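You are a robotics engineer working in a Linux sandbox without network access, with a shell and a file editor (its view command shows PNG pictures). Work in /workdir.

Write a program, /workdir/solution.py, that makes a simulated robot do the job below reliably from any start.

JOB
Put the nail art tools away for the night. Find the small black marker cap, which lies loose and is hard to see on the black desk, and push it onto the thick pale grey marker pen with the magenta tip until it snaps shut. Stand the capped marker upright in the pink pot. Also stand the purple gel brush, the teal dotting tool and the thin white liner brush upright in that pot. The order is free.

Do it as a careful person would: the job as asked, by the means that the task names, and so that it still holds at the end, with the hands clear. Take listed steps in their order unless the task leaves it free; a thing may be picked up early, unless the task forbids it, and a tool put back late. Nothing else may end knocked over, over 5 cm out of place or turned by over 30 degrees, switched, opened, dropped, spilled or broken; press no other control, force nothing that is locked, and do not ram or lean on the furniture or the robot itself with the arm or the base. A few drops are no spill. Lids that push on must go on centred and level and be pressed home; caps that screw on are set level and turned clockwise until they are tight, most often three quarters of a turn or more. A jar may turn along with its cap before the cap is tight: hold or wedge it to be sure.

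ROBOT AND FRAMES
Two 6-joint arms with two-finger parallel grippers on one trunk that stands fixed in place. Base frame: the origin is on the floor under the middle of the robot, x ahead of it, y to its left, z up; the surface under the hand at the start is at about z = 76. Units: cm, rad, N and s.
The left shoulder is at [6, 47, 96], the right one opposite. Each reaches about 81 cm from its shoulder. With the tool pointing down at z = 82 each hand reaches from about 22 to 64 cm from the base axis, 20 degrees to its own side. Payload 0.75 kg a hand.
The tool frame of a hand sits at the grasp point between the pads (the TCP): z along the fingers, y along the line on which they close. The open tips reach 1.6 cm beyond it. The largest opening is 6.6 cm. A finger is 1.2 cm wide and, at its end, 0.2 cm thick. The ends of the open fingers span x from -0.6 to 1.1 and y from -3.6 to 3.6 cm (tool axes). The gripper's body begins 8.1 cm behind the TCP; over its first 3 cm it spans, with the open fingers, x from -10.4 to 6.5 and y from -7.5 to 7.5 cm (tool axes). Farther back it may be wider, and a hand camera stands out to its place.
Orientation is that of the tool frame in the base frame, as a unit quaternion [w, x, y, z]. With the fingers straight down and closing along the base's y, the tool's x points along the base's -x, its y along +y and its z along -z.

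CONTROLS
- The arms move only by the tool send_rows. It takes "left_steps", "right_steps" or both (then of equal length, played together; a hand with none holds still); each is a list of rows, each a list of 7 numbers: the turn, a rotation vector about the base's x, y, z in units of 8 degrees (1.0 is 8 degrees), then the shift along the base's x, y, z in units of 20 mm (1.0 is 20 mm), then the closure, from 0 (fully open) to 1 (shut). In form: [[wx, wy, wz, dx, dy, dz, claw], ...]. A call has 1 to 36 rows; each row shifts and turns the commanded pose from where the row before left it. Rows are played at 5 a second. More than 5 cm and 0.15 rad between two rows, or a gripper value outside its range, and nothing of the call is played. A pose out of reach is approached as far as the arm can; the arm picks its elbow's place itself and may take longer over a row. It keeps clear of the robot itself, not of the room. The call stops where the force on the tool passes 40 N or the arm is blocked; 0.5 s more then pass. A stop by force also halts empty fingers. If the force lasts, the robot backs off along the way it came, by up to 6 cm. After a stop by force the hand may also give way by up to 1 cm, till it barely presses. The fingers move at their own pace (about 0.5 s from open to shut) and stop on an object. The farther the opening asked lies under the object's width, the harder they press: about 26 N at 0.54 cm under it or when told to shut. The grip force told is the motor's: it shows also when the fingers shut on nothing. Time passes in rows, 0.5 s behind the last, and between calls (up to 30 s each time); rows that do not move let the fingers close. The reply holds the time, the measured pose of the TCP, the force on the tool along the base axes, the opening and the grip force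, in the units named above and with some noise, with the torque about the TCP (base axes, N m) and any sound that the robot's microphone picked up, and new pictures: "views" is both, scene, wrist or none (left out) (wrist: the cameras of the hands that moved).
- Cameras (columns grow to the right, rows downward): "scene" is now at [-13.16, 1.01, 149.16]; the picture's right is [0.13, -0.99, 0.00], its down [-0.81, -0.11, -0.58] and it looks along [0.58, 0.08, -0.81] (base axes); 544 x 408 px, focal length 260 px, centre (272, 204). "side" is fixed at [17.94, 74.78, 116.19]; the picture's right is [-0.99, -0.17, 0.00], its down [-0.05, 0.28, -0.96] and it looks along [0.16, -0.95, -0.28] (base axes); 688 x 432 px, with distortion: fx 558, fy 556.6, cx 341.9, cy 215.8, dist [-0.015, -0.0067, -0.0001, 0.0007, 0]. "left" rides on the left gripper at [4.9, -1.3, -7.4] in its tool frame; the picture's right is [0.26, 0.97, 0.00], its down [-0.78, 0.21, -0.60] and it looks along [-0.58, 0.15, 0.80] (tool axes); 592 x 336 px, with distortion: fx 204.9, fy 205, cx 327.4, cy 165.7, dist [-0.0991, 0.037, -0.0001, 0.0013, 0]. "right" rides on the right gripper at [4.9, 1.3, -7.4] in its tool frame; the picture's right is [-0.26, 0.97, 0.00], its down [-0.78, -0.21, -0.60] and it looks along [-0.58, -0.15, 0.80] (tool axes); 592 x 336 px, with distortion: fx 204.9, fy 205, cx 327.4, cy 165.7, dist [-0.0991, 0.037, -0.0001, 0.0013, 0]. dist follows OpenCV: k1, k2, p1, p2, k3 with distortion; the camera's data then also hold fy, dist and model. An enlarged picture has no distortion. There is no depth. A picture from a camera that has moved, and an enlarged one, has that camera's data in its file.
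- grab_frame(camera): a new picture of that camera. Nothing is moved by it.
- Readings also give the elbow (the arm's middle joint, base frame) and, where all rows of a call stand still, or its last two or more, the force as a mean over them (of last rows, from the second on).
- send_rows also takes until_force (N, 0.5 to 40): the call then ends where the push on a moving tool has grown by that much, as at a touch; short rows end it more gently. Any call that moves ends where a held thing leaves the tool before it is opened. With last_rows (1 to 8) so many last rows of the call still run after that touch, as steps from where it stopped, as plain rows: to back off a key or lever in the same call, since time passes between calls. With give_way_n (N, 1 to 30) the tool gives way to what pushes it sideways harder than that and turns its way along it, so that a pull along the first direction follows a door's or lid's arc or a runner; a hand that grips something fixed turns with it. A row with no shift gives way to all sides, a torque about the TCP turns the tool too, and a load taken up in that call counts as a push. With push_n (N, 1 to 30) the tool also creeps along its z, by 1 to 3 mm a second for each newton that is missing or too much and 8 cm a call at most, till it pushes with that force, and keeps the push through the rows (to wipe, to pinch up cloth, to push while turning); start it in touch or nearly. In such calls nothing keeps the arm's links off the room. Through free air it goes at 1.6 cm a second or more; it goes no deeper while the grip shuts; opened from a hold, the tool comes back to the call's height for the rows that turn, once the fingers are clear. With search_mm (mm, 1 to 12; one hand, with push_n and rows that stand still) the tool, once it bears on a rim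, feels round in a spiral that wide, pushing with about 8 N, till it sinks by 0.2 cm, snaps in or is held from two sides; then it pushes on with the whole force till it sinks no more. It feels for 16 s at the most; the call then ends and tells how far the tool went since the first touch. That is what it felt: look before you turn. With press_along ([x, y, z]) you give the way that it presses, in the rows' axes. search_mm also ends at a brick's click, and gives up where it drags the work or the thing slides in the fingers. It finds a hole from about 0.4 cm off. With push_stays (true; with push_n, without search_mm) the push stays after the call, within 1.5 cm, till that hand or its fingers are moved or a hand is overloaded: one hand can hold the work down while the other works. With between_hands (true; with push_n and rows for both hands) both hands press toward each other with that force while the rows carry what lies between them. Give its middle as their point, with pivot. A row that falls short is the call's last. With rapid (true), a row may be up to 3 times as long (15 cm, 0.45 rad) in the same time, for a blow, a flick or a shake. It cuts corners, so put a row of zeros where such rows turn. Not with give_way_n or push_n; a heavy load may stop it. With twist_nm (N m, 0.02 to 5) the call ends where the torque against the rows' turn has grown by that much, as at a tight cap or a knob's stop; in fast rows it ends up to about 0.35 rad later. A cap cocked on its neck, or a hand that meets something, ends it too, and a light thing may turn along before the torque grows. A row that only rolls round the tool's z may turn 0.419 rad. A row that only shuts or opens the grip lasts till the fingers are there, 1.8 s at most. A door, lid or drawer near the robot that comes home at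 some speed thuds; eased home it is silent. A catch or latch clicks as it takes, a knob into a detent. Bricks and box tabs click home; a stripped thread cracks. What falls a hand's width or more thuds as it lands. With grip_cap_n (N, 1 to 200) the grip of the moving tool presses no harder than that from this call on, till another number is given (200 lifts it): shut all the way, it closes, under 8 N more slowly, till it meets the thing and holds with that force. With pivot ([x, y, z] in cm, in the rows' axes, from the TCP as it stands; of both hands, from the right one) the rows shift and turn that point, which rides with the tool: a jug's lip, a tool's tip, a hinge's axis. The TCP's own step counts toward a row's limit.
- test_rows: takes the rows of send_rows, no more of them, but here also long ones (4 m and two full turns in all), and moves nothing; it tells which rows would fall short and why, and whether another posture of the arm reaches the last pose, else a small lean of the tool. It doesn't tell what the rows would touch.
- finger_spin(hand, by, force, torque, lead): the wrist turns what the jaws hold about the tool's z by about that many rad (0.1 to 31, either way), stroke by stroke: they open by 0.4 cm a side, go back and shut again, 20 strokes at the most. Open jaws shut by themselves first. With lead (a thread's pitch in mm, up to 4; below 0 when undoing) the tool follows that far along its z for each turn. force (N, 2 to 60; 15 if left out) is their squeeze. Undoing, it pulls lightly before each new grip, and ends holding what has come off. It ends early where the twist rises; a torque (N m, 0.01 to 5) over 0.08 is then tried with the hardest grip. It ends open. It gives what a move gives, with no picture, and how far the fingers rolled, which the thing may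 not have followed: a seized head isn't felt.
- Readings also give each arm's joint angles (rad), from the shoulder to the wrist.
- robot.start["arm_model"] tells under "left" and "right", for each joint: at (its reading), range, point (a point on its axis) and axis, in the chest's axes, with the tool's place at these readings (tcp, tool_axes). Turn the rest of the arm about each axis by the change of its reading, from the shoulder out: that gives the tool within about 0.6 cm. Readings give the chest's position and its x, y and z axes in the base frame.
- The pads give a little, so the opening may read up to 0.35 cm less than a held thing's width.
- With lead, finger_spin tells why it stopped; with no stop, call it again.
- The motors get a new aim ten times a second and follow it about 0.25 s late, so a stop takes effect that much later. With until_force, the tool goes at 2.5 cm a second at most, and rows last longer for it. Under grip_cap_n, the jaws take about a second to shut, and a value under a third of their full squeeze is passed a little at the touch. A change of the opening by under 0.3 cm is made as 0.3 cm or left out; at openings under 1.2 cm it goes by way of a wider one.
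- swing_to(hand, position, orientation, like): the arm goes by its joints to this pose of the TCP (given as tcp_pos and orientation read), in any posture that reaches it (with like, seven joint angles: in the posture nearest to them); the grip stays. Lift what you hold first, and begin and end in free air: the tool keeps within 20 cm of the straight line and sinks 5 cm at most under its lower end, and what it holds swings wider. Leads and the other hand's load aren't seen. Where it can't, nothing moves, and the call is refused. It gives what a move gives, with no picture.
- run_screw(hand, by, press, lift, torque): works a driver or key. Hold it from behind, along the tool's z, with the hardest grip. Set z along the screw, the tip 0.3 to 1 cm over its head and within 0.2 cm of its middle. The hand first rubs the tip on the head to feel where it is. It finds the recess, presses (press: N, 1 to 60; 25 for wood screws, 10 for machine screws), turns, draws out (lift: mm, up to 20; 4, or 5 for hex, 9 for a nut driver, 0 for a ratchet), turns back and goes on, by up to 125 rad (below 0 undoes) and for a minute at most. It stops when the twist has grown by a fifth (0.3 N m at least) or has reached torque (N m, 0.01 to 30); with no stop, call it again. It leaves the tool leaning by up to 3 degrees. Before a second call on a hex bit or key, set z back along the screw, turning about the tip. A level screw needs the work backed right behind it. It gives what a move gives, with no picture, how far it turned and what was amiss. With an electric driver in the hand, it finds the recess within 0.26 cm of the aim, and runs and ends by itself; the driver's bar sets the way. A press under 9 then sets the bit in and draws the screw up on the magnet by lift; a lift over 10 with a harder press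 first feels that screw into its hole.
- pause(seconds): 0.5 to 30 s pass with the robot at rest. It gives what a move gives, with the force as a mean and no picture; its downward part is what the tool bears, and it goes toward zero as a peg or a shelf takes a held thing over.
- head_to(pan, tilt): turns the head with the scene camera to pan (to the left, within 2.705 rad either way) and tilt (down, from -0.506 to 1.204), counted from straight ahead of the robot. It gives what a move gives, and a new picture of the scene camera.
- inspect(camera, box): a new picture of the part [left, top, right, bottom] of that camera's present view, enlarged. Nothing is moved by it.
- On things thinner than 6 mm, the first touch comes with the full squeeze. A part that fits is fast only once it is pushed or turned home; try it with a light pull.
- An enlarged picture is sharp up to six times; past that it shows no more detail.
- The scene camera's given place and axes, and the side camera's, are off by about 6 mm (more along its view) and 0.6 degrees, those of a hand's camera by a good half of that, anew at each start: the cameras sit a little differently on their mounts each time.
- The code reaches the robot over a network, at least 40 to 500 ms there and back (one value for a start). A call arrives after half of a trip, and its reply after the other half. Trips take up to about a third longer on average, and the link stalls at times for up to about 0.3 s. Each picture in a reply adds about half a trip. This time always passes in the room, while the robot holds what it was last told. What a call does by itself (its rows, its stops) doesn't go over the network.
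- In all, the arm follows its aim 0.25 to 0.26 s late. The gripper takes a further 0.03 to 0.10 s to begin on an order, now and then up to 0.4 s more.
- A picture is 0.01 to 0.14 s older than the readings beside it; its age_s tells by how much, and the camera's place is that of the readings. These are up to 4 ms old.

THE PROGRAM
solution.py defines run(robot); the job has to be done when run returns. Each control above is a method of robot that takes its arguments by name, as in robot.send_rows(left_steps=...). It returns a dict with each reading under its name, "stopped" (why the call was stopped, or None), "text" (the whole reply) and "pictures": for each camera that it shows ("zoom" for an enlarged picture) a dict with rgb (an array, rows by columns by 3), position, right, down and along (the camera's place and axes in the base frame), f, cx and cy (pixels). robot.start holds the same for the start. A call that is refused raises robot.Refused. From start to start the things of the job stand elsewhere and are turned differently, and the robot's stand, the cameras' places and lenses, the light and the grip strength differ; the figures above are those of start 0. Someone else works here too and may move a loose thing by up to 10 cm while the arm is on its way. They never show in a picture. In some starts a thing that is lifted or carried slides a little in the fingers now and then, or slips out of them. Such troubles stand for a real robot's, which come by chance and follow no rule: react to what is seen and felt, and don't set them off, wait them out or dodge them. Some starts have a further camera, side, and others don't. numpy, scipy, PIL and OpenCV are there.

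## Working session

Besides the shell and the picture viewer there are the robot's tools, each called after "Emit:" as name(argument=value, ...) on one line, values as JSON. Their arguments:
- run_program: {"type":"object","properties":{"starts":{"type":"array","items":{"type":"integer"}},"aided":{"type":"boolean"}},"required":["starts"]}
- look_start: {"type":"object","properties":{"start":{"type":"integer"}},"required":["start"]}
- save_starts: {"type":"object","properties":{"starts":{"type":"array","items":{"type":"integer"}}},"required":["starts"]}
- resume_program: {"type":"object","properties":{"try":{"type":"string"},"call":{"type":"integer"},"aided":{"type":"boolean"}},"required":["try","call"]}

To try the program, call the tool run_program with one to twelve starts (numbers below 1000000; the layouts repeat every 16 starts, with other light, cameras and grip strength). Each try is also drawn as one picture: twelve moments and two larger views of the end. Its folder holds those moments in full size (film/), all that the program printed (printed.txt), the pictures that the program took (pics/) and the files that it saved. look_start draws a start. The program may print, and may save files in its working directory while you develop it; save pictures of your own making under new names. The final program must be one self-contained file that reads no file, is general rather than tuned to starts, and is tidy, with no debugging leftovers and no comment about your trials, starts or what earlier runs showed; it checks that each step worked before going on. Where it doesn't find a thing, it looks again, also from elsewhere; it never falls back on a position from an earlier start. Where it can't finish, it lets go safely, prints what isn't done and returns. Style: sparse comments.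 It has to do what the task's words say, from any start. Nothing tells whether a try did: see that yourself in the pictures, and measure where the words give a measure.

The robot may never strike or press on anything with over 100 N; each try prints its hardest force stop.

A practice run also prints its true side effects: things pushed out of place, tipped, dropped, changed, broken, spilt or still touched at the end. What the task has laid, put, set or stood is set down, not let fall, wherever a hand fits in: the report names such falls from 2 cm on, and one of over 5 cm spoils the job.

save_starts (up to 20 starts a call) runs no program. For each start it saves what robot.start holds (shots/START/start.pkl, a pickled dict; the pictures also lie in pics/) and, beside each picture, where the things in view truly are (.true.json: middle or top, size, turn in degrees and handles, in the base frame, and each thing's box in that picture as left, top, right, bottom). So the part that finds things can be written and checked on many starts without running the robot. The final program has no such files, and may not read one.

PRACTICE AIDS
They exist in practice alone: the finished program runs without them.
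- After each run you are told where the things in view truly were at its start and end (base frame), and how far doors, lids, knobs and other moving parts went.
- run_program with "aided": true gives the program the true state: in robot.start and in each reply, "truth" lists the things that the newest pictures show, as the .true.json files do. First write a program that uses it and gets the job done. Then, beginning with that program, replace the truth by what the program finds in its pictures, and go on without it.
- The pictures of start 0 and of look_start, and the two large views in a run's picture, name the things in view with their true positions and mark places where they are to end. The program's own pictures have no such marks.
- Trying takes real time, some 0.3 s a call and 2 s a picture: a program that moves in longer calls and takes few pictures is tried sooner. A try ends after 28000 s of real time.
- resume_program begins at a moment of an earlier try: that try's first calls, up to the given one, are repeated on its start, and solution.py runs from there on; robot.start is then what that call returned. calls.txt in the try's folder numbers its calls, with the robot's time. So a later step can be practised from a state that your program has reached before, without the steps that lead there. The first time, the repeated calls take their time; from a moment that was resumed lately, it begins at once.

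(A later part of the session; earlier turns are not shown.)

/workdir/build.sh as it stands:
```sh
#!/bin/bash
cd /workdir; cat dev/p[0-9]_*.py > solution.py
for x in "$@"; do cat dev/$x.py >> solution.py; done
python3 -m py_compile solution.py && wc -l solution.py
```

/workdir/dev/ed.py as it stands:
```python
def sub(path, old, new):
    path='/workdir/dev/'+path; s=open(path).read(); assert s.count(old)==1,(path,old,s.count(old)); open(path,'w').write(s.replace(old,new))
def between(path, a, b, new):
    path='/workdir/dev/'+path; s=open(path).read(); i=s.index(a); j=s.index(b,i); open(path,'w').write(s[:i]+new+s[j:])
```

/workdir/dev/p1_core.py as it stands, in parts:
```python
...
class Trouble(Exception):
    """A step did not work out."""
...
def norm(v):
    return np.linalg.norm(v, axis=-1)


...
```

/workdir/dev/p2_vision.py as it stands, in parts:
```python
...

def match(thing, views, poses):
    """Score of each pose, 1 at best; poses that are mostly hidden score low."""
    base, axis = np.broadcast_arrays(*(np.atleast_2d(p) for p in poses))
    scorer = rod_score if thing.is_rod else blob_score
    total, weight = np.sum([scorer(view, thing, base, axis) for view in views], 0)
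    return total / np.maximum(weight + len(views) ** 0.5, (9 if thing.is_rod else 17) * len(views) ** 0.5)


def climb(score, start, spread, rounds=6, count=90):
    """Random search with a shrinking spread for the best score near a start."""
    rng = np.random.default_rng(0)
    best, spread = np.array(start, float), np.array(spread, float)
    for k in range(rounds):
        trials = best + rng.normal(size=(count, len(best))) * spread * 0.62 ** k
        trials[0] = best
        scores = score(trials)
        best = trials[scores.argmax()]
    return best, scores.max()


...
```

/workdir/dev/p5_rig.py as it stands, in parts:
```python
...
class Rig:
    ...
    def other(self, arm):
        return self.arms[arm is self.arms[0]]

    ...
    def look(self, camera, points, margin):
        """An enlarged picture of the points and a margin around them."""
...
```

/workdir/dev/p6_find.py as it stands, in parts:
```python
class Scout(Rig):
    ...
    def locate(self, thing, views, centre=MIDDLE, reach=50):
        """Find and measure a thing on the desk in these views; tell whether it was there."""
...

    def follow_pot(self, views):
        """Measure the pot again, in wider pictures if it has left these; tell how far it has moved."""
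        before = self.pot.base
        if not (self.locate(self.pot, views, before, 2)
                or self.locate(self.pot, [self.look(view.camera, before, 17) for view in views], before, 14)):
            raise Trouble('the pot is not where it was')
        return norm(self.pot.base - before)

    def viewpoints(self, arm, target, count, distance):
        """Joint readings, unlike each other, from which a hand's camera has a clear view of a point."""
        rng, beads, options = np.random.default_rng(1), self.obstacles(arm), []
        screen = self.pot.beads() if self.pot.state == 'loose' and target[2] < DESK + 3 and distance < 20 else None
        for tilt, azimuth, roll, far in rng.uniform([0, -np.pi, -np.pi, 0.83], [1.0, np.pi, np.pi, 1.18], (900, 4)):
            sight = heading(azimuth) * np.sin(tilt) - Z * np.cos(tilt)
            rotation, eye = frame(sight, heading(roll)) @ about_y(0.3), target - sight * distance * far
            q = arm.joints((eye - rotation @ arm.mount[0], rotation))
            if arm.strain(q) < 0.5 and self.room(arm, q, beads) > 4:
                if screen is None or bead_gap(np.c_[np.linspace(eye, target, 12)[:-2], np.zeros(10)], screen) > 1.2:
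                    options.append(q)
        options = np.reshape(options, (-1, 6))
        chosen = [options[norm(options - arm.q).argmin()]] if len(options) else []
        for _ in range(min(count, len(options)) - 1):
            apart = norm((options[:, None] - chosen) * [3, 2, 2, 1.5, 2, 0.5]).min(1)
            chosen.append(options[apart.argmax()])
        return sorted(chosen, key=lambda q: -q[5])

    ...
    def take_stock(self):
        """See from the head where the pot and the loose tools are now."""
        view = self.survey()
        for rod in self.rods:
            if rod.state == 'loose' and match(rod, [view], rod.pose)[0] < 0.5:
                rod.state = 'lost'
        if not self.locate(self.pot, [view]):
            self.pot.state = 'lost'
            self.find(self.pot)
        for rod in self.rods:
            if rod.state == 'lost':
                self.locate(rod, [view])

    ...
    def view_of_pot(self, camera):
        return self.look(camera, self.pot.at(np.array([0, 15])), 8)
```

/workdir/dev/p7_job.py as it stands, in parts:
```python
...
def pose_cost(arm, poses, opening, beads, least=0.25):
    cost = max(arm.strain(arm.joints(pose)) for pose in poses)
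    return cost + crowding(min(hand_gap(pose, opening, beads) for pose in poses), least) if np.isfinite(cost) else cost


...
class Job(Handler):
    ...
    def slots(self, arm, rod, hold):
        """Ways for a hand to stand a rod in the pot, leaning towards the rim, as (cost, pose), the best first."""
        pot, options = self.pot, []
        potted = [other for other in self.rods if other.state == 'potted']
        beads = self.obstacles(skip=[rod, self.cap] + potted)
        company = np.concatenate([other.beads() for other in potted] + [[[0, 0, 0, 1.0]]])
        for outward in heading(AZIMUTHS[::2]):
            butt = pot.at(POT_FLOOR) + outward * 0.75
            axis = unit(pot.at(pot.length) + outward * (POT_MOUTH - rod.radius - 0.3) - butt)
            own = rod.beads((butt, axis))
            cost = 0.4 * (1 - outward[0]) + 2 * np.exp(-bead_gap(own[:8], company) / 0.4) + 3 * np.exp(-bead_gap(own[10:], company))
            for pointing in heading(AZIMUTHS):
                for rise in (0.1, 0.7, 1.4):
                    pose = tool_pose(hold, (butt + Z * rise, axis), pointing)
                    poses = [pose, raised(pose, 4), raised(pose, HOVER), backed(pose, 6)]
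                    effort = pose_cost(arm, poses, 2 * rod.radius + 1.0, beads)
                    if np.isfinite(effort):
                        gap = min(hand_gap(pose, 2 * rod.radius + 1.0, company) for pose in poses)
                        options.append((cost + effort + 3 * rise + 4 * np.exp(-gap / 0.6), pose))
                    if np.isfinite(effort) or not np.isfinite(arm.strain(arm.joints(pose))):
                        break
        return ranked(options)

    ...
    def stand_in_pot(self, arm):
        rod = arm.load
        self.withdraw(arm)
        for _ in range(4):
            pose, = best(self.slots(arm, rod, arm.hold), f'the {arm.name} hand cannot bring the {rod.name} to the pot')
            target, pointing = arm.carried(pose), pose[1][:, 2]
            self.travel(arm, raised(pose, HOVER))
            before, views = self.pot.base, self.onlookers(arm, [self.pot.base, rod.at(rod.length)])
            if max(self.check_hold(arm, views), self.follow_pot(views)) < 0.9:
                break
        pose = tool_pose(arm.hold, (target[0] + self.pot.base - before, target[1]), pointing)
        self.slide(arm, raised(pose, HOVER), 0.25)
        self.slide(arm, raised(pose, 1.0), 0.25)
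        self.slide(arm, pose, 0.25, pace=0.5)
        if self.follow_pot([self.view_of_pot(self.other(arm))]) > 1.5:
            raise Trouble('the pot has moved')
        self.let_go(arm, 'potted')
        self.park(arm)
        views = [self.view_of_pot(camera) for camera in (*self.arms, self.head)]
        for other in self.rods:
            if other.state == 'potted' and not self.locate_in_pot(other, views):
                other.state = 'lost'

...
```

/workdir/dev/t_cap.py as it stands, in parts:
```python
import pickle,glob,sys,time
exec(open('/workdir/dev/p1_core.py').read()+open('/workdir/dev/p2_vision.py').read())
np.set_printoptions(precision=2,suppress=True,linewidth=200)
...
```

```bash
cd /workdir && python3 - <<'E'
import sys; sys.path.insert(0,'dev')
from ed import *
p='p2_vision.py'
between(p,"def match(","def climb(",'''def evidence(thing, views, poses):
    base, axis = np.broadcast_arrays(*(np.atleast_2d(p) for p in poses))
    scorer = rod_score if thing.is_rod else blob_score
    return np.sum([scorer(view, thing, base, axis) for view in views], 0)


def match(thing, views, poses):
    """Score of each pose, 1 at best; poses that are mostly hidden score low."""
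    total, weight = evidence(thing, views, poses)
    return total / np.maximum(weight + len(views) ** 0.5, (9 if thing.is_rod else 17) * len(views) ** 0.5)


def missing(thing, views):
    """Whether the views show a thing's place, and show that it is not there."""
    total, weight = evidence(thing, views, thing.pose)[:, 0]
    return weight > 6 and total < 0.35 * weight


''')
p='p6_find.py'
between(p,"    def follow_pot(","    def viewpoints(",'''    def follow_pot(self, views):
        """Measure the pot again, in wider pictures if it has left its place; tell how far it has moved."""
        pot, before = self.pot, self.pot.base
        if not self.locate(pot, views, before, 2) and missing(pot, views):
            if not self.locate(pot, [self.look(view.camera, before, 17) for view in views], before, 14):
                raise Trouble('the pot is not where it was')
        return norm(pot.base - before)

''')
sub(p,"match(rod, [view], rod.pose)[0] < 0.5","missing(rod, [view])")
p='p7_job.py'
sub(p,"cost = 0.4 * (1 - outward[0]) + 2","cost = 0.6 * (3 - len(potted)) * (1 - outward[0]) + 2")
sub(p,"effort = pose_cost(arm, poses, 2 * rod.radius + 1.0, beads)","effort = pose_cost(arm, poses, 2 * rod.radius + 1.0, beads, 0.55)")
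sub(p,"self.follow_pot([self.view_of_pot(self.other(arm))]) > 1.5","self.follow_pot([self.view_of_pot(camera) for camera in (self.other(arm), self.head)]) > 1.5")
E
./build.sh debug && (timeout 550 python3 dev/mock.py 0 14 1 3 > /tmp/a.txt & timeout 550 python3 dev/mock.py 0 2 7 8 > /tmp/b.txt; wait; cat /tmp/a.txt /tmp/b.txt | uniq -c); for n in 14 7; do grep "let_go.*potted" -B14 /tmp/mock$n/dev.txt | grep "check_hold" | cut -c1-130; done
```

```text
1623 solution.py
      1 The marker is capped and all four tools stand in the pot.
      1 14 OK 345 ['hit pot']
      1 The marker is capped and all four tools stand in the pot.
      1 1 OK 329 []
      1 The marker is capped and all four tools stand in the pot.
      1 3 OK 338 ['hit dotting tool', 'hit liner brush']
      1 The marker is capped and all four tools stand in the pot.
      1 2 OK 341 []
      1 Setback: the left hand has no free way.
      1 The marker is capped and all four tools stand in the pot.
      1 7 OK 365 ['hit dotting tool', 'hit liner brush']
      1 The marker is capped and all four tools stand in the pot.
      1 8 OK 329 ['liner brush hit dotting tool']
[107-108] t186 c0 check_hold 0.03 marker [51.93 -7.   91.2 ] ax [0.18 0.06 0.98] d [-0.01 -0.09  0.06] tilt 11 hold [-7.15 -0.04  
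[155-156] t242 c0 check_hold 0.27 gel brush [50.35 -9.82 92.45] ax [ 0.06 -0.23  0.97] d [-0.18  0.01  0.12] tilt 12 hold [-8.49 -
[189-190] t284 c0 check_hold 0.16 dotting tool [49.71 -5.18 92.61] ax [-0.03  0.22  0.98] d [-0.06  0.01  0.04] tilt 12 hold [-8.4
[223-224] t328 c0 check_hold 0.20 liner brush [48.74 -8.81 92.6 ] ax [-0.17 -0.13  0.98] d [-0.15 -0.08  0.08] tilt 12 hold [-8.5 
[114-115] t188 c0 check_hold 0.06 marker [49.12 -1.7  91.54] ax [ 0.17 -0.06  0.98] d [-0.11 -0.22  0.07] tilt 10 hold [-7.2  -0.0
[147-148] t229 c0 check_hold 0.20 gel brush [48.48  0.74 92.29] ax [0.1  0.16 0.98] d [-0.1  -0.15 -0.03] tilt 11 hold [-8.68 -0.1
[177-178] t265 c0 check_hold 0.15 dotting tool [45.33  0.37 92.54] ax [-0.16  0.14  0.98] d [-0.25 -0.    0.07] tilt 12 hold [-8.7
[236-237] t341 c0 check_hold 0.15 liner brush [45.04 -1.72 92.52] ax [-0.2  -0.08  0.98] d [-0.31  0.01  0.29] tilt 12 hold [-8.03
```

Emit:
run_program(starts=[0,11], aided=true)

```text
start 0: the program ran to its end; ended at 452 s after 187 calls; force stops 0; side effects: none; picture: runs/009_start0/film.png
truly, at the start (base frame, cm): marker pen middle [39.1, 5.0, 76.6], turned -90.0 degrees; brush pot middle [52.6, 2.2, 79.8], turned -162.0 degrees; gel brush middle [30.9, 13.0, 76.4], turned -90.0 degrees; dotting tool middle [30.7, -9.0, 76.4], turned -90.0 degrees; liner brush middle [45.7, 17.0, 76.4], turned -90.0 degrees; marker cap middle [45.0, -8.0, 77.1], turned -90.0 degrees; gel polish box lid middle [61.4, -25.8, 77.9], turned to -0.0 degrees (shut 0.0, open 150.0); gel polish box middle [61.6, -25.7, 76.9], turned -72.0 degrees; mixing cup middle [67.9, -23.8, 76.8], turned -90.0 degrees
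truly, at the end (base frame, cm): marker pen middle [39.1, 5.0, 76.6], turned -90.0 degrees; brush pot middle [52.6, 2.2, 79.8], turned -162.0 degrees; gel brush middle [30.9, 13.0, 76.4], turned -90.0 degrees; dotting tool middle [55.0, 2.1, 83.5], turned 81.0 degrees; liner brush middle [45.7, 17.0, 76.4], turned -90.0 degrees; marker cap middle [45.0, -8.0, 77.1], turned -90.0 degrees; gel polish bottle middle [54.5, -47.7, 78.0], turned -46.0 degrees; gel polish box lid middle [61.4, -25.8, 77.9], turned to -0.0 degrees (shut 0.0, open 150.0); swatch stick middle [57.0, -47.9, 76.2], turned -64.0 degrees; gel polish box middle [61.6, -25.7, 76.9], turned -72.0 degrees; nail tip case lid middle [71.9, 2.0, 77.9], turned to -0.0 degrees (shut 0.0, open 115.0); jar lid middle [72.0, -5.0, 78.1], turned -90.0 degrees; nail tip case middle [72.0, 2.0, 76.9], turned -90.0 degrees; false nail tip middle [72.0, 4.8, 76.4], turned -8.0 degrees; false nail tip middle [72.0, 1.2, 76.4], turned 4.0 degrees; brush cap middle [56.6, -53.6, 76.8], turned 16.0 degrees
truly, parts that move: gel polish box lid turns from 0 (shut) to 150 (open) degrees: -0 at the start, -0 to -0 on the way, -0 at the end; nail tip case lid turns from 0 (shut) to 115 (open) degrees: -0 at the start, -0 to -0 on the way, -0 at the end; small cards drawer slides from 0 (shut) to 115 (open) mm: 0 at the start, 0 to 0 on the way, 0 at the end
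Setback: the left hand is held up.
Setback: the left hand is held up.
Setback: the left hand is held up.
Setback: the left hand is held up.
Setback: the left hand is held up.
Setback: the left hand is held up.
Setback: the pot is not where it was.
Setback: the left hand is held up.
Setback: the left hand is held up.
Setback: the left hand is held up.
Setback: the left hand is held up.
Setback: the left hand is held up.
Setback: the left hand is held up.
Setback: the left hand is held up.
Setback: the left hand is held up.
Setback: the left hand is held up.
Setback: the left hand is held up.
Setback: the left hand is held up.
Setback: the left hand is held up.
Not done: cap the marker, stand the marker in the pot, stand the gel brush in the pot, stand the liner brush in the pot.

start 11: the program ran to its end; ended at 1039 s after 497 calls; force stops 3, the hardest at 49 N; side effects: none; picture: runs/009_start11/film.png
truly, at the start (base frame, cm): marker pen middle [39.1, -5.0, 76.6], turned -90.0 degrees; brush pot middle [42.4, -11.9, 79.8], turned 163.0 degrees; gel brush middle [30.9, 3.0, 76.4], turned -90.0 degrees; dotting tool middle [30.7, -19.0, 76.4], turned -90.0 degrees; liner brush middle [45.7, 7.0, 76.4], turned -90.0 degrees; marker cap middle [45.0, -18.0, 77.1], turned -90.0 degrees; gel polish box lid middle [61.4, -35.8, 77.9], turned to -0.0 degrees (shut 0.0, open 150.0); gel polish box middle [61.6, -35.7, 76.9], turned -72.0 degrees; mixing cup middle [67.9, -33.8, 76.8], turned -90.0 degrees; nail buffer middle [70.8, -35.2, 77.9], turned -87.0 degrees; gel polish bottle middle [54.5, -57.7, 78.0], turned -46.0 degrees; nail buffer middle [70.4, -35.1, 76.6], turned -86.0 degrees; ten second key middle [75.1, -46.1, 85.1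], slid to -0.0 (shut 0.0, open 0.2); swatch stick middle [57.0, -57.9, 76.2], turned -64.0 degrees; thirty second key middle [76.6, -47.9, 85.5], slid to -0.0 (shut 0.0, open 0.2); swatch stick middle [71.8, -44.3, 77.2], turned 19.0 degrees
truly, at the end (base frame, cm): marker pen middle [38.1, 8.2, 76.6], turned -91.0 degrees; brush pot middle [50.3, -14.8, 79.8], turned 163.0 degrees; gel brush middle [50.7, -17.2, 83.3], turned 1.0 degrees; dotting tool middle [50.3, -12.2, 83.5], turned 94.0 degrees; liner brush middle [52.7, -14.6, 83.5], turned 31.0 degrees; gel polish box lid middle [61.4, -35.8, 77.9], turned to -0.0 degrees (shut 0.0, open 150.0); gel polish box middle [61.6, -35.7, 76.9], turned -72.0 degrees; gel polish bottle middle [54.5, -57.7, 78.0], turned -46.0 degrees; swatch stick middle [57.0, -57.9, 76.2], turned -64.0 degrees; mixing cup middle [67.9, -33.8, 76.8], turned -90.0 degrees
truly, parts that move: gel polish box lid turns from 0 (shut) to 150 (open) degrees: -0 at the start, -0 to -0 on the way, -0 at the end; ten second key slides from 0 (shut) to 2 (open) mm: -0 at the start, -0 to -0 on the way, -0 at the end; thirty second key slides from 0 (shut) to 2 (open) mm: -0 at the start, -0 to -0 on the way, -0 at the end; nail tip case lid turns from 0 (shut) to 115 (open) degrees: -0 at the start, -0 to -0 on the way, -0 at the end
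Setback: the cap did not snap on.
Setback: the cap is not where it was.
Setback: the right hand is held up.
Setback: the right hand is held up.
Setback: the right hand is held up.
Setback: the right hand is held up.
Setback: the right hand is held up.
Setback: the right hand is held up.
Setback: the right hand is held up.
Setback: the right hand was stopped.
Setback: the cap is not where it was.
Setback: the right hand was stopped.
Setback: the right hand cannot go straight there.
Not done: cap the marker, stand the marker in the pot.
```

```bash
cd /workdir; cut -c1-190 runs/009_start0/dev.txt | sed -n 13,75p
```

```text
    fit pot share 0.60 x [0.1  0.01]
[37-37] t108 c0 locate True [0.96 0.92] pot [51.4   2.26 79.75] ax [0. 0. 1.] d [-1.2   0.06 -0.05] tilt 0
   cap spots 0.70@[44.5 -7.8] 0.52@[62.4  9.6]L 0.51@[62.2 11.6]L 0.42@[35.1 14.1]L 0.40@[44.5 -8.4]L 0.39@[43.8 -7.2]L 0.38@[32.6 14.1]L 0.37@[44.9 -6.7]L
[46-46] t125 c0 locate True [0.67 0.51] cap [44.68 -7.89 77.1 ] ax [0. 0. 1.] d [-0.32  0.11  0.  ] tilt 0
[37-46] t125 c5 find_cap cap [44.68 -7.89 77.1 ] ax [0. 0. 1.] d [-0.32  0.11  0.  ] tilt 0
[46-46] t125 c1 slots left 166 cost 2.1 point [ 0.81  0.   -0.58] axis [ 0.18 -0.    0.98]
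[46-46] t125 c1 slots right 134 cost 2.3 point [ 0.76  0.28 -0.58] axis [0.17 0.06 0.98]
[46-46] t125 c6 plan_capping 73 cost 3.6 left foot [34.  0. 76.] point [-0. -1.  0.] pick [0.  0.4]
[49-49] settle TROUBLE the left hand is held up
[47-49] take TROUBLE the left hand is held up
    fit pot share 0.60 x [0.09 0.  ]
[51-51] t144 c0 locate True [0.96 0.96] pot [51.39  2.26 79.75] ax [0. 0. 1.] d [-1.21  0.06 -0.05] tilt 0
[51-51] t144 c1 slots left 166 cost 2.1 point [ 0.81  0.   -0.58] axis [ 0.18 -0.    0.98]
[51-51] t144 c1 slots right 134 cost 2.3 point [ 0.76  0.28 -0.58] axis [0.17 0.06 0.98]
[51-51] t144 c7 plan_capping 73 cost 3.6 left foot [34.  0. 76.] point [-0. -1.  0.] pick [0.  0.4]
[53-53] settle TROUBLE the left hand is held up
[51-53] take TROUBLE the left hand is held up
    fit pot share 0.60 x [0.09 0.01]
[55-55] t160 c0 locate True [0.96 0.9 ] pot [51.39  2.26 79.75] ax [0. 0. 1.] d [-1.21  0.06 -0.05] tilt 0
[55-55] t160 c1 slots left 166 cost 2.1 point [ 0.81  0.   -0.58] axis [ 0.18 -0.    0.98]
[55-55] t160 c1 slots right 134 cost 2.3 point [ 0.76  0.28 -0.58] axis [0.17 0.06 0.98]
[55-55] t160 c7 plan_capping 73 cost 3.6 left foot [34.  0. 76.] point [-0. -1.  0.] pick [0.  0.4]
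[57-57] settle TROUBLE the left hand is held up
[55-57] take TROUBLE the left hand is held up
    fit pot share 0.57 x [0.08 0.01]
[60-60] t179 c0 locate True [0.96 0.9 ] pot [51.38  2.26 79.75] ax [0. 0. 1.] d [-1.22  0.06 -0.05] tilt 0
[60-60] t179 c1 slots left 98 cost 1.3 point [ 0.89 -0.17 -0.41] axis [0.21 0.   0.98]
[60-60] t179 c1 slots right 90 cost 1.6 point [ 0.89  0.17 -0.41] axis [ 0.21 -0.    0.98]
[62-62] settle TROUBLE the left hand is held up
[60-62] take TROUBLE the left hand is held up
    fit pot share 0.60 x [0.1 0. ]
[64-64] t188 c0 locate True [0.96 0.96] pot [51.39  2.26 79.75] ax [0. 0. 1.] d [-1.21  0.06 -0.05] tilt 0
[64-64] t188 c1 slots left 98 cost 1.3 point [ 0.89 -0.17 -0.41] axis [0.21 0.   0.98]
[64-64] t188 c1 slots right 90 cost 1.6 point [ 0.89  0.17 -0.41] axis [ 0.21 -0.    0.98]
[66-66] settle TROUBLE the left hand is held up
[64-66] take TROUBLE the left hand is held up
    fit pot share 0.60 x [0.09 0.01]
[68-68] t197 c0 locate True [0.96 0.96] pot [51.39  2.26 79.75] ax [0. 0. 1.] d [-1.21  0.06 -0.05] tilt 0
[68-68] t197 c1 slots left 98 cost 1.3 point [ 0.89 -0.17 -0.41] axis [0.21 0.   0.98]
[68-68] t197 c1 slots right 90 cost 1.6 point [ 0.89  0.17 -0.41] axis [ 0.21 -0.    0.98]
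[70-70] settle TROUBLE the left hand is held up
[68-70] take TROUBLE the left hand is held up
    fit pot share 0.60 x [0.09 0.01]
[72-72] t206 c0 locate True [0.96 0.96] pot [51.39  2.26 79.75] ax [0. 0. 1.] d [-1.21  0.06 -0.05] tilt 0
[72-72] t206 c1 slots left 97 cost 1.3 point [ 0.89 -0.17 -0.41] axis [ 0.21 -0.    0.98]
[72-72] t206 c1 slots right 89 cost 1.6 point [ 0.89  0.17 -0.41] axis [ 0.21 -0.    0.98]
[75-76] t217 c0 settle tol 0.5 r dp [ 0.03 -0.03  0.01] dr 0.005 F [ -8 -14   0]
[77-77] t217 c0 locate True [0.93 0.79] dotting tool [30.45 -8.92 76.4 ] ax [-1. -0.  0.] d [-0.25  0.08  0.  ] tilt 90
[79-79] t222 c0 settle tol 0.25 r dp [-0.01 -0.07 -0.1 ] dr 0.005 F [ 0 -1  5]
[81-81] t224 c0 settle tol 0.15 r dp [-0.03  0.05  0.03] dr 0.004 F [-1 -3  9]
[81-82] t226 c0 grip right 0 -> 0.68
[73-83] t228 c0 take right dotting tool [30.31 -8.76 80.03] ax [-1.   -0.01  0.01] d [-0.39  0.04 -0.07] tilt 90 grasp [9.2  0.22 0.05] hold [-8.66 -0.    3.43] [ 0.98  0.   -0.22]
[83-83] t228 c1 slots right 89 cost 1.5 point [ 0.89  0.17 -0.41] axis [ 0.21 -0.    0.98]
[84-84] t236 c0 settle tol 0.5 r dp [ 0.18 -0.13 -0.41] dr 0.039 F [3 3 5]
    fit dotting tool share 0.79 x [-0.53 -0.05 -0.03 -0.28 -0.07] [0. 0.] [0. 0.]
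    fit dotting tool share 0.82 x [-0.12  0.06 -0.06  0.02 -0.01] [0. 0.] [0. 0.]
[86-87] t236 c0 check_hold 0.26 dotting tool [53.73  2.09 91.84] ax [0.21 0.02 0.98] d [-0.27  0.19 -0.06] tilt 13 hold [-8.74  0.07  3.6 ] [ 0.97 -0.01 -0.24]
[87-87] t236 c0 locate False [0.59 0.19] pot
[89-89] t236 c0 locate False [0.59 0.31] pot
    fit dotting tool share 0.90 x [ 0.05  0.01  0.   -0.01  0.  ] [-2. -3.] [0. 0.]
    fit dotting tool share 0.90 x [ 0.03 -0.01 -0.01 -0.01  0.  ] [-2. -2.] [0. 0.]
[90-93] t240 c0 check_hold 0.07 dotting tool [53.68  2.05 91.65] ax [0.22 0.03 0.98] d [-0.32  0.15 -0.05] tilt 13 hold [-8.72  0.06  3.54] [ 0.97 -0.01 -0.23]
[94-95] t252 c0 settle tol 0.5 r dp [ 0.19 -0.35 -0.19] dr 0.008 F [ -8 -14   3]
```

```bash
cd /workdir && cut -c1-190 runs/009_start11/dev.txt | grep -v "settle tol" | sed -n 13,90p
```

```text
[36-36] t110 c0 locate True [0.96 0.53] pot [ 49.7  -14.44  79.75] ax [0. 0. 1.] d [-0.6   0.36 -0.05] tilt 0
   cap spots 0.59@[ 44.9 -17.6] 0.44@[62.9  2. ]L 0.42@[62.7 -0. ]L 0.41@[52.6  6.3] 0.39@[ 56.8 -27.1] 0.38@[52.6  8.5]L 0.38@[56.7  0. ]L 0.38@[35.6  4.2]L
[44-44] t127 c0 locate True [0.74 0.49] cap [ 45.05 -17.72  77.1 ] ax [0. 0. 1.] d [0.05 0.28 0.  ] tilt 0
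[36-44] t127 c5 find_cap cap [ 45.05 -17.72  77.1 ] ax [0. 0. 1.] d [0.05 0.28 0.  ] tilt 0
[44-44] t127 c0 slots left 22 cost 5.7 point [ 0.74 -0.52 -0.42] axis [0.09 0.16 0.98]
[44-44] t127 c3 plan_capping 3 cost 8.0 left foot [38. -4. 76.] point [-0. -1.  0.] pick [0.7 0.4]
[49-49] t142 c0 locate True [0.94 0.66] marker [39.13 -4.87 76.58] ax [-1.   -0.01  0.  ] d [ 0.03  0.13 -0.02] tilt 90
[55-56] t154 c0 grip left 0 -> 1.06
[45-57] t157 c0 take left marker [39.04 -4.8  79.91] ax [-1.   -0.01  0.01] d [-0.06  0.3  -0.09] tilt 90 grasp [8.2  0.44 0.15] hold [-7.01 -0.    4.87] [ 0.9   0.   -0.43]
    fit marker share 0.88 x [-0.11 -0.21 -0.03 -0.   -0.  ] [ 2. -3.] [-1.  0.]
    fit marker share 0.88 x [-0.05 -0.15 -0.04 -0.   -0.  ] [ 2. -5.] [0. 1.]
[59-62] t164 c0 check_hold 0.17 marker [37.92 -4.18 84.89] ax [ 0. -0.  1.] d [ 0.12  0.22 -0.01] tilt 0 hold [-7.   -0.03  5.01] [ 0.9  -0.   -0.43]
    fit marker share 0.87 x [-0.18 -0.01  0.01  0.   -0.  ] [ 2. -1.] [ 1. -1.]
    fit marker share 0.87 x [-0.18  0.04 -0.    0.   -0.  ] [ 1. -1.] [ 1. -1.]
[64-67] t168 c0 check_hold 0.19 marker [38.09 -3.95 81.65] ax [-0.  0.  1.] d [ 0.09  0.25 -0.25] tilt 0 hold [-7.16 -0.01  5.09] [ 0.9  -0.   -0.43]
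[71-71] t176 c0 locate True [0.96 0.34] cap [ 45.05 -17.73  77.1 ] ax [0. 0. 1.] d [0.05 0.27 0.  ] tilt 0
[75-76] t185 c0 grip right 0 -> 1.09
[67-77] t187 c0 take right cap [ 45.   -17.75  80.94] ax [-0.01  0.01  1.  ] d [-0.    0.15 -0.06] tilt 0 grasp [0.7 0.4] hold [ 0.51 -0.    1.77] [-0.39 -0.   -0.92]
[82-83] t196 c0 sight_seat [-0.06  0.02  0.13] cap [37.98 -3.87 89.6 ] ax [0.   0.01 1.  ] d [0.08 0.03 0.  ] tilt 1
   push 91 [38.11 -3.98 89.11] [-1.   0.   9.1] 0.99 holder [38.01 -2.5  84.36]
   push 92 [38.08 -3.96 89.09] [ 8.7  8.4 16.4] 0.99 holder [38.01 -2.49 84.35]
   push 93 [38.07 -3.94 89.08] [ 8.3  9.3 16.6] 0.99 holder [38.02 -2.49 84.35]
   push 94 [38.06 -3.95 89.08] [ 8.7 10.2 19.3] 0.99 holder [38.03 -2.48 84.35]
   push 95 [38.08 -3.94 89.06] [ 8.   7.8 21.2] 0.99 holder [38.04 -2.48 84.35]
   push 96 [38.08 -3.96 89.05] [ 7.9  9.8 23.1] 0.99 holder [38.04 -2.47 84.35]
   push 97 [38.07 -3.97 89.05] [ 9.6  9.9 24.6] 0.99 holder [38.04 -2.47 84.35]
   push 98 [38.04 -3.96 88.96] [ 9.9 11.3 25.1] 0.99 holder [38.04 -2.48 84.35]
   push 99 [37.96 -4.03 88.71] [ 9.2 11.3 23.8] 0.99 holder [38.   -2.51 84.35]
   push 100 [37.96 -4.14 88.52] [ 7.1  9.  24.9] 0.99 holder [38.   -2.52 84.35]
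   push 101 [38.   -4.12 88.46] [ 6.3  8.7 25.6] 0.99 holder [38.   -2.52 84.35]
   push 102 [38.02 -4.1  88.43] [ 3.1  5.6 27.8] 0.99 holder [38.02 -2.51 84.34]
   push 103 [38.03 -4.11 88.31] [ 3.3  6.2 27.2] 0.99 holder [38.02 -2.51 84.34]
   push 104 [38.01 -4.12 88.14] [ 2.4  5.9 27.6] 0.99 holder [38.01 -2.52 84.35]
   push 105 [38.02 -4.13 87.93] [ 1.5  2.2 29.3] 0.99 holder [38.02 -2.52 84.34]
   push 106 [38.05 -4.11 87.92] [-0.3  1.1 32.4] 0.99 holder [38.04 -2.5  84.34]
   push 107 [38.17 -4.06 87.91] [ 3.2  3.9 34.4] 0.99 holder [38.13 -2.43 84.35]
  STOP 108 stopped in row 4 (right hand): the force on the tool passed its limit at 40 N (the readings are from after the stop); the commanded pose is now the measured one
   push 108 [38.26 -3.99 87.93] [-0.9 -2.6  1.6] 0.99 holder [38.17 -2.39 84.36]
[89-109] t236 c0 press False r dp [0.28 0.21 0.17] dr 0.101 F [ 0 -1  1] w 0.99
[113-114] t243 c0 grip right 0 -> 0.99
   push 116 [37.97 -4.2  88.44] [ 9.6  7.4 -4.1] 0.99 holder [37.97 -2.53 84.35]
   push 117 [38.08 -4.08 88.53] [12.6 11.  -1.4] 0.99 holder [38.   -2.5  84.35]
   push 118 [38.12 -4.04 88.53] [13.4 12.  -0.8] 0.99 holder [38.06 -2.47 84.35]
   push 119 [38.15 -4.12 88.42] [12.8 11.2  1. ] 0.99 holder [38.07 -2.46 84.35]
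   push 120 [38.14 -4.14 88.3 ] [12.6  9.8  1.3] 0.99 holder [38.07 -2.45 84.35]
   push 121 [38.12 -4.16 88.29] [13.3  9.4  5. ] 0.99 holder [38.08 -2.44 84.35]
   push 122 [38.12 -4.14 88.28] [12.   9.6  6.2] 0.99 holder [38.09 -2.43 84.35]
   push 123 [38.17 -4.1  88.27] [12.5  8.7  7.4] 0.99 holder [38.12 -2.41 84.37]
   push 124 [38.17 -4.1  88.27] [12.2  7.9  9.3] 0.99 holder [38.13 -2.4  84.37]
   push 125 [38.15 -4.1  88.27] [13.6  9.4 10.8] 0.99 holder [38.14 -2.39 84.37]
   push 126 [38.14 -4.1  88.27] [11.9  5.9 12.5] 0.99 holder [38.13 -2.39 84.37]
   push 127 [38.13 -4.1  88.26] [13.1  7.1 14.4] 0.99 holder [38.14 -2.39 84.37]
   push 128 [38.13 -4.09 88.26] [12.1  5.5 15.4] 0.99 holder [38.14 -2.38 84.37]
   push 129 [38.14 -4.1  88.26] [11.8  6.  17.3] 0.99 holder [38.15 -2.37 84.37]
   push 130 [38.14 -4.12 88.16] [ 9.8  3.4 17.8] 0.99 holder [38.15 -2.36 84.37]
   push 131 [38.14 -4.11 88.14] [11.8  5.1 20.5] 0.99 holder [38.17 -2.34 84.37]
   push 132 [38.15 -4.11 88.1 ] [ 9.7  3.6 20.4] 0.99 holder [38.17 -2.33 84.37]
   push 133 [38.19 -4.08 87.96] [12.8  5.3 22.4] 0.99 holder [38.18 -2.32 84.37]
   push 134 [38.24 -4.04 87.94] [12.8  3.6 25.5] 0.99 holder [38.23 -2.31 84.34]
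   push 135 [38.19 -4.06 87.94] [14.9  9.2 27.5] 0.99 holder [38.2  -2.32 84.34]
   push 136 [38.18 -4.06 87.94] [15.2  7.5 28. ] 0.99 holder [38.19 -2.32 84.34]
   push 137 [38.21 -4.03 87.92] [14.   4.3 32.2] 0.99 holder [38.22 -2.3  84.34]
   push 138 [38.18 -4.   87.93] [14.6  6.7 33.1] 0.99 holder [38.21 -2.29 84.34]
   push 139 [38.17 -4.   87.93] [15.8  5.6 36.1] 0.99 holder [38.21 -2.28 84.34]
[114-140] t286 c0 press False r dp [0.19 0.19 0.18] dr 0.143 F [ 1  0 -1] w 0.99
[140-142] t286 c0 neck_shows True
[146-148] t301 c0 let_go right loose
[143-148] t301 c1 put_down right
    fit marker share 0.88 x [ 0.23 -0.11 -0.    0.02 -0.  ] [ 3. -4.] [-1.  0.]
    fit marker share 0.87 x [ 0.27 -0.06 -0.01  0.02 -0.  ] [ 2. -5.] [-0.  1.]
[151-154] t308 c0 check_hold 0.34 marker [38.44 -4.13 85.81] ax [0.01 0.04 1.  ] d [ 0.04  0.17 -0.09] tilt 2 hold [-6.83 -0.    5.16] [ 0.89 -0.01 -0.45]
[157-159] t325 c0 let_go left loose
[151-159] t325 c1 put_down left
[162-162] t331 c0 locate True [0.96 0.52] pot [ 49.71 -14.44  79.75] ax [0. 0. 1.] d [-0.59  0.36 -0.05] tilt 0
[162-162] t331 c0 slots left 22 cost 5.8 point [ 0.75 -0.52 -0.42] axis [0.09 0.16 0.98]
[162-162] t331 c1 slots right 230 cost 2.9 point [ 0.81  0.   -0.58] axis [0.18 0.   0.98]
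[162-162] t331 c7 plan_capping 10 cost 5.9 left foot [42.  0. 76.] point [-0. -1.  0.] pick [1.75 0.4 ]
[166-166] t346 c0 locate True [0.94 0.78] marker [34.71 -3.7  76.58] ax [-1.  0.  0.] d [ 0.01  0.1  -0.02] tilt 90
```

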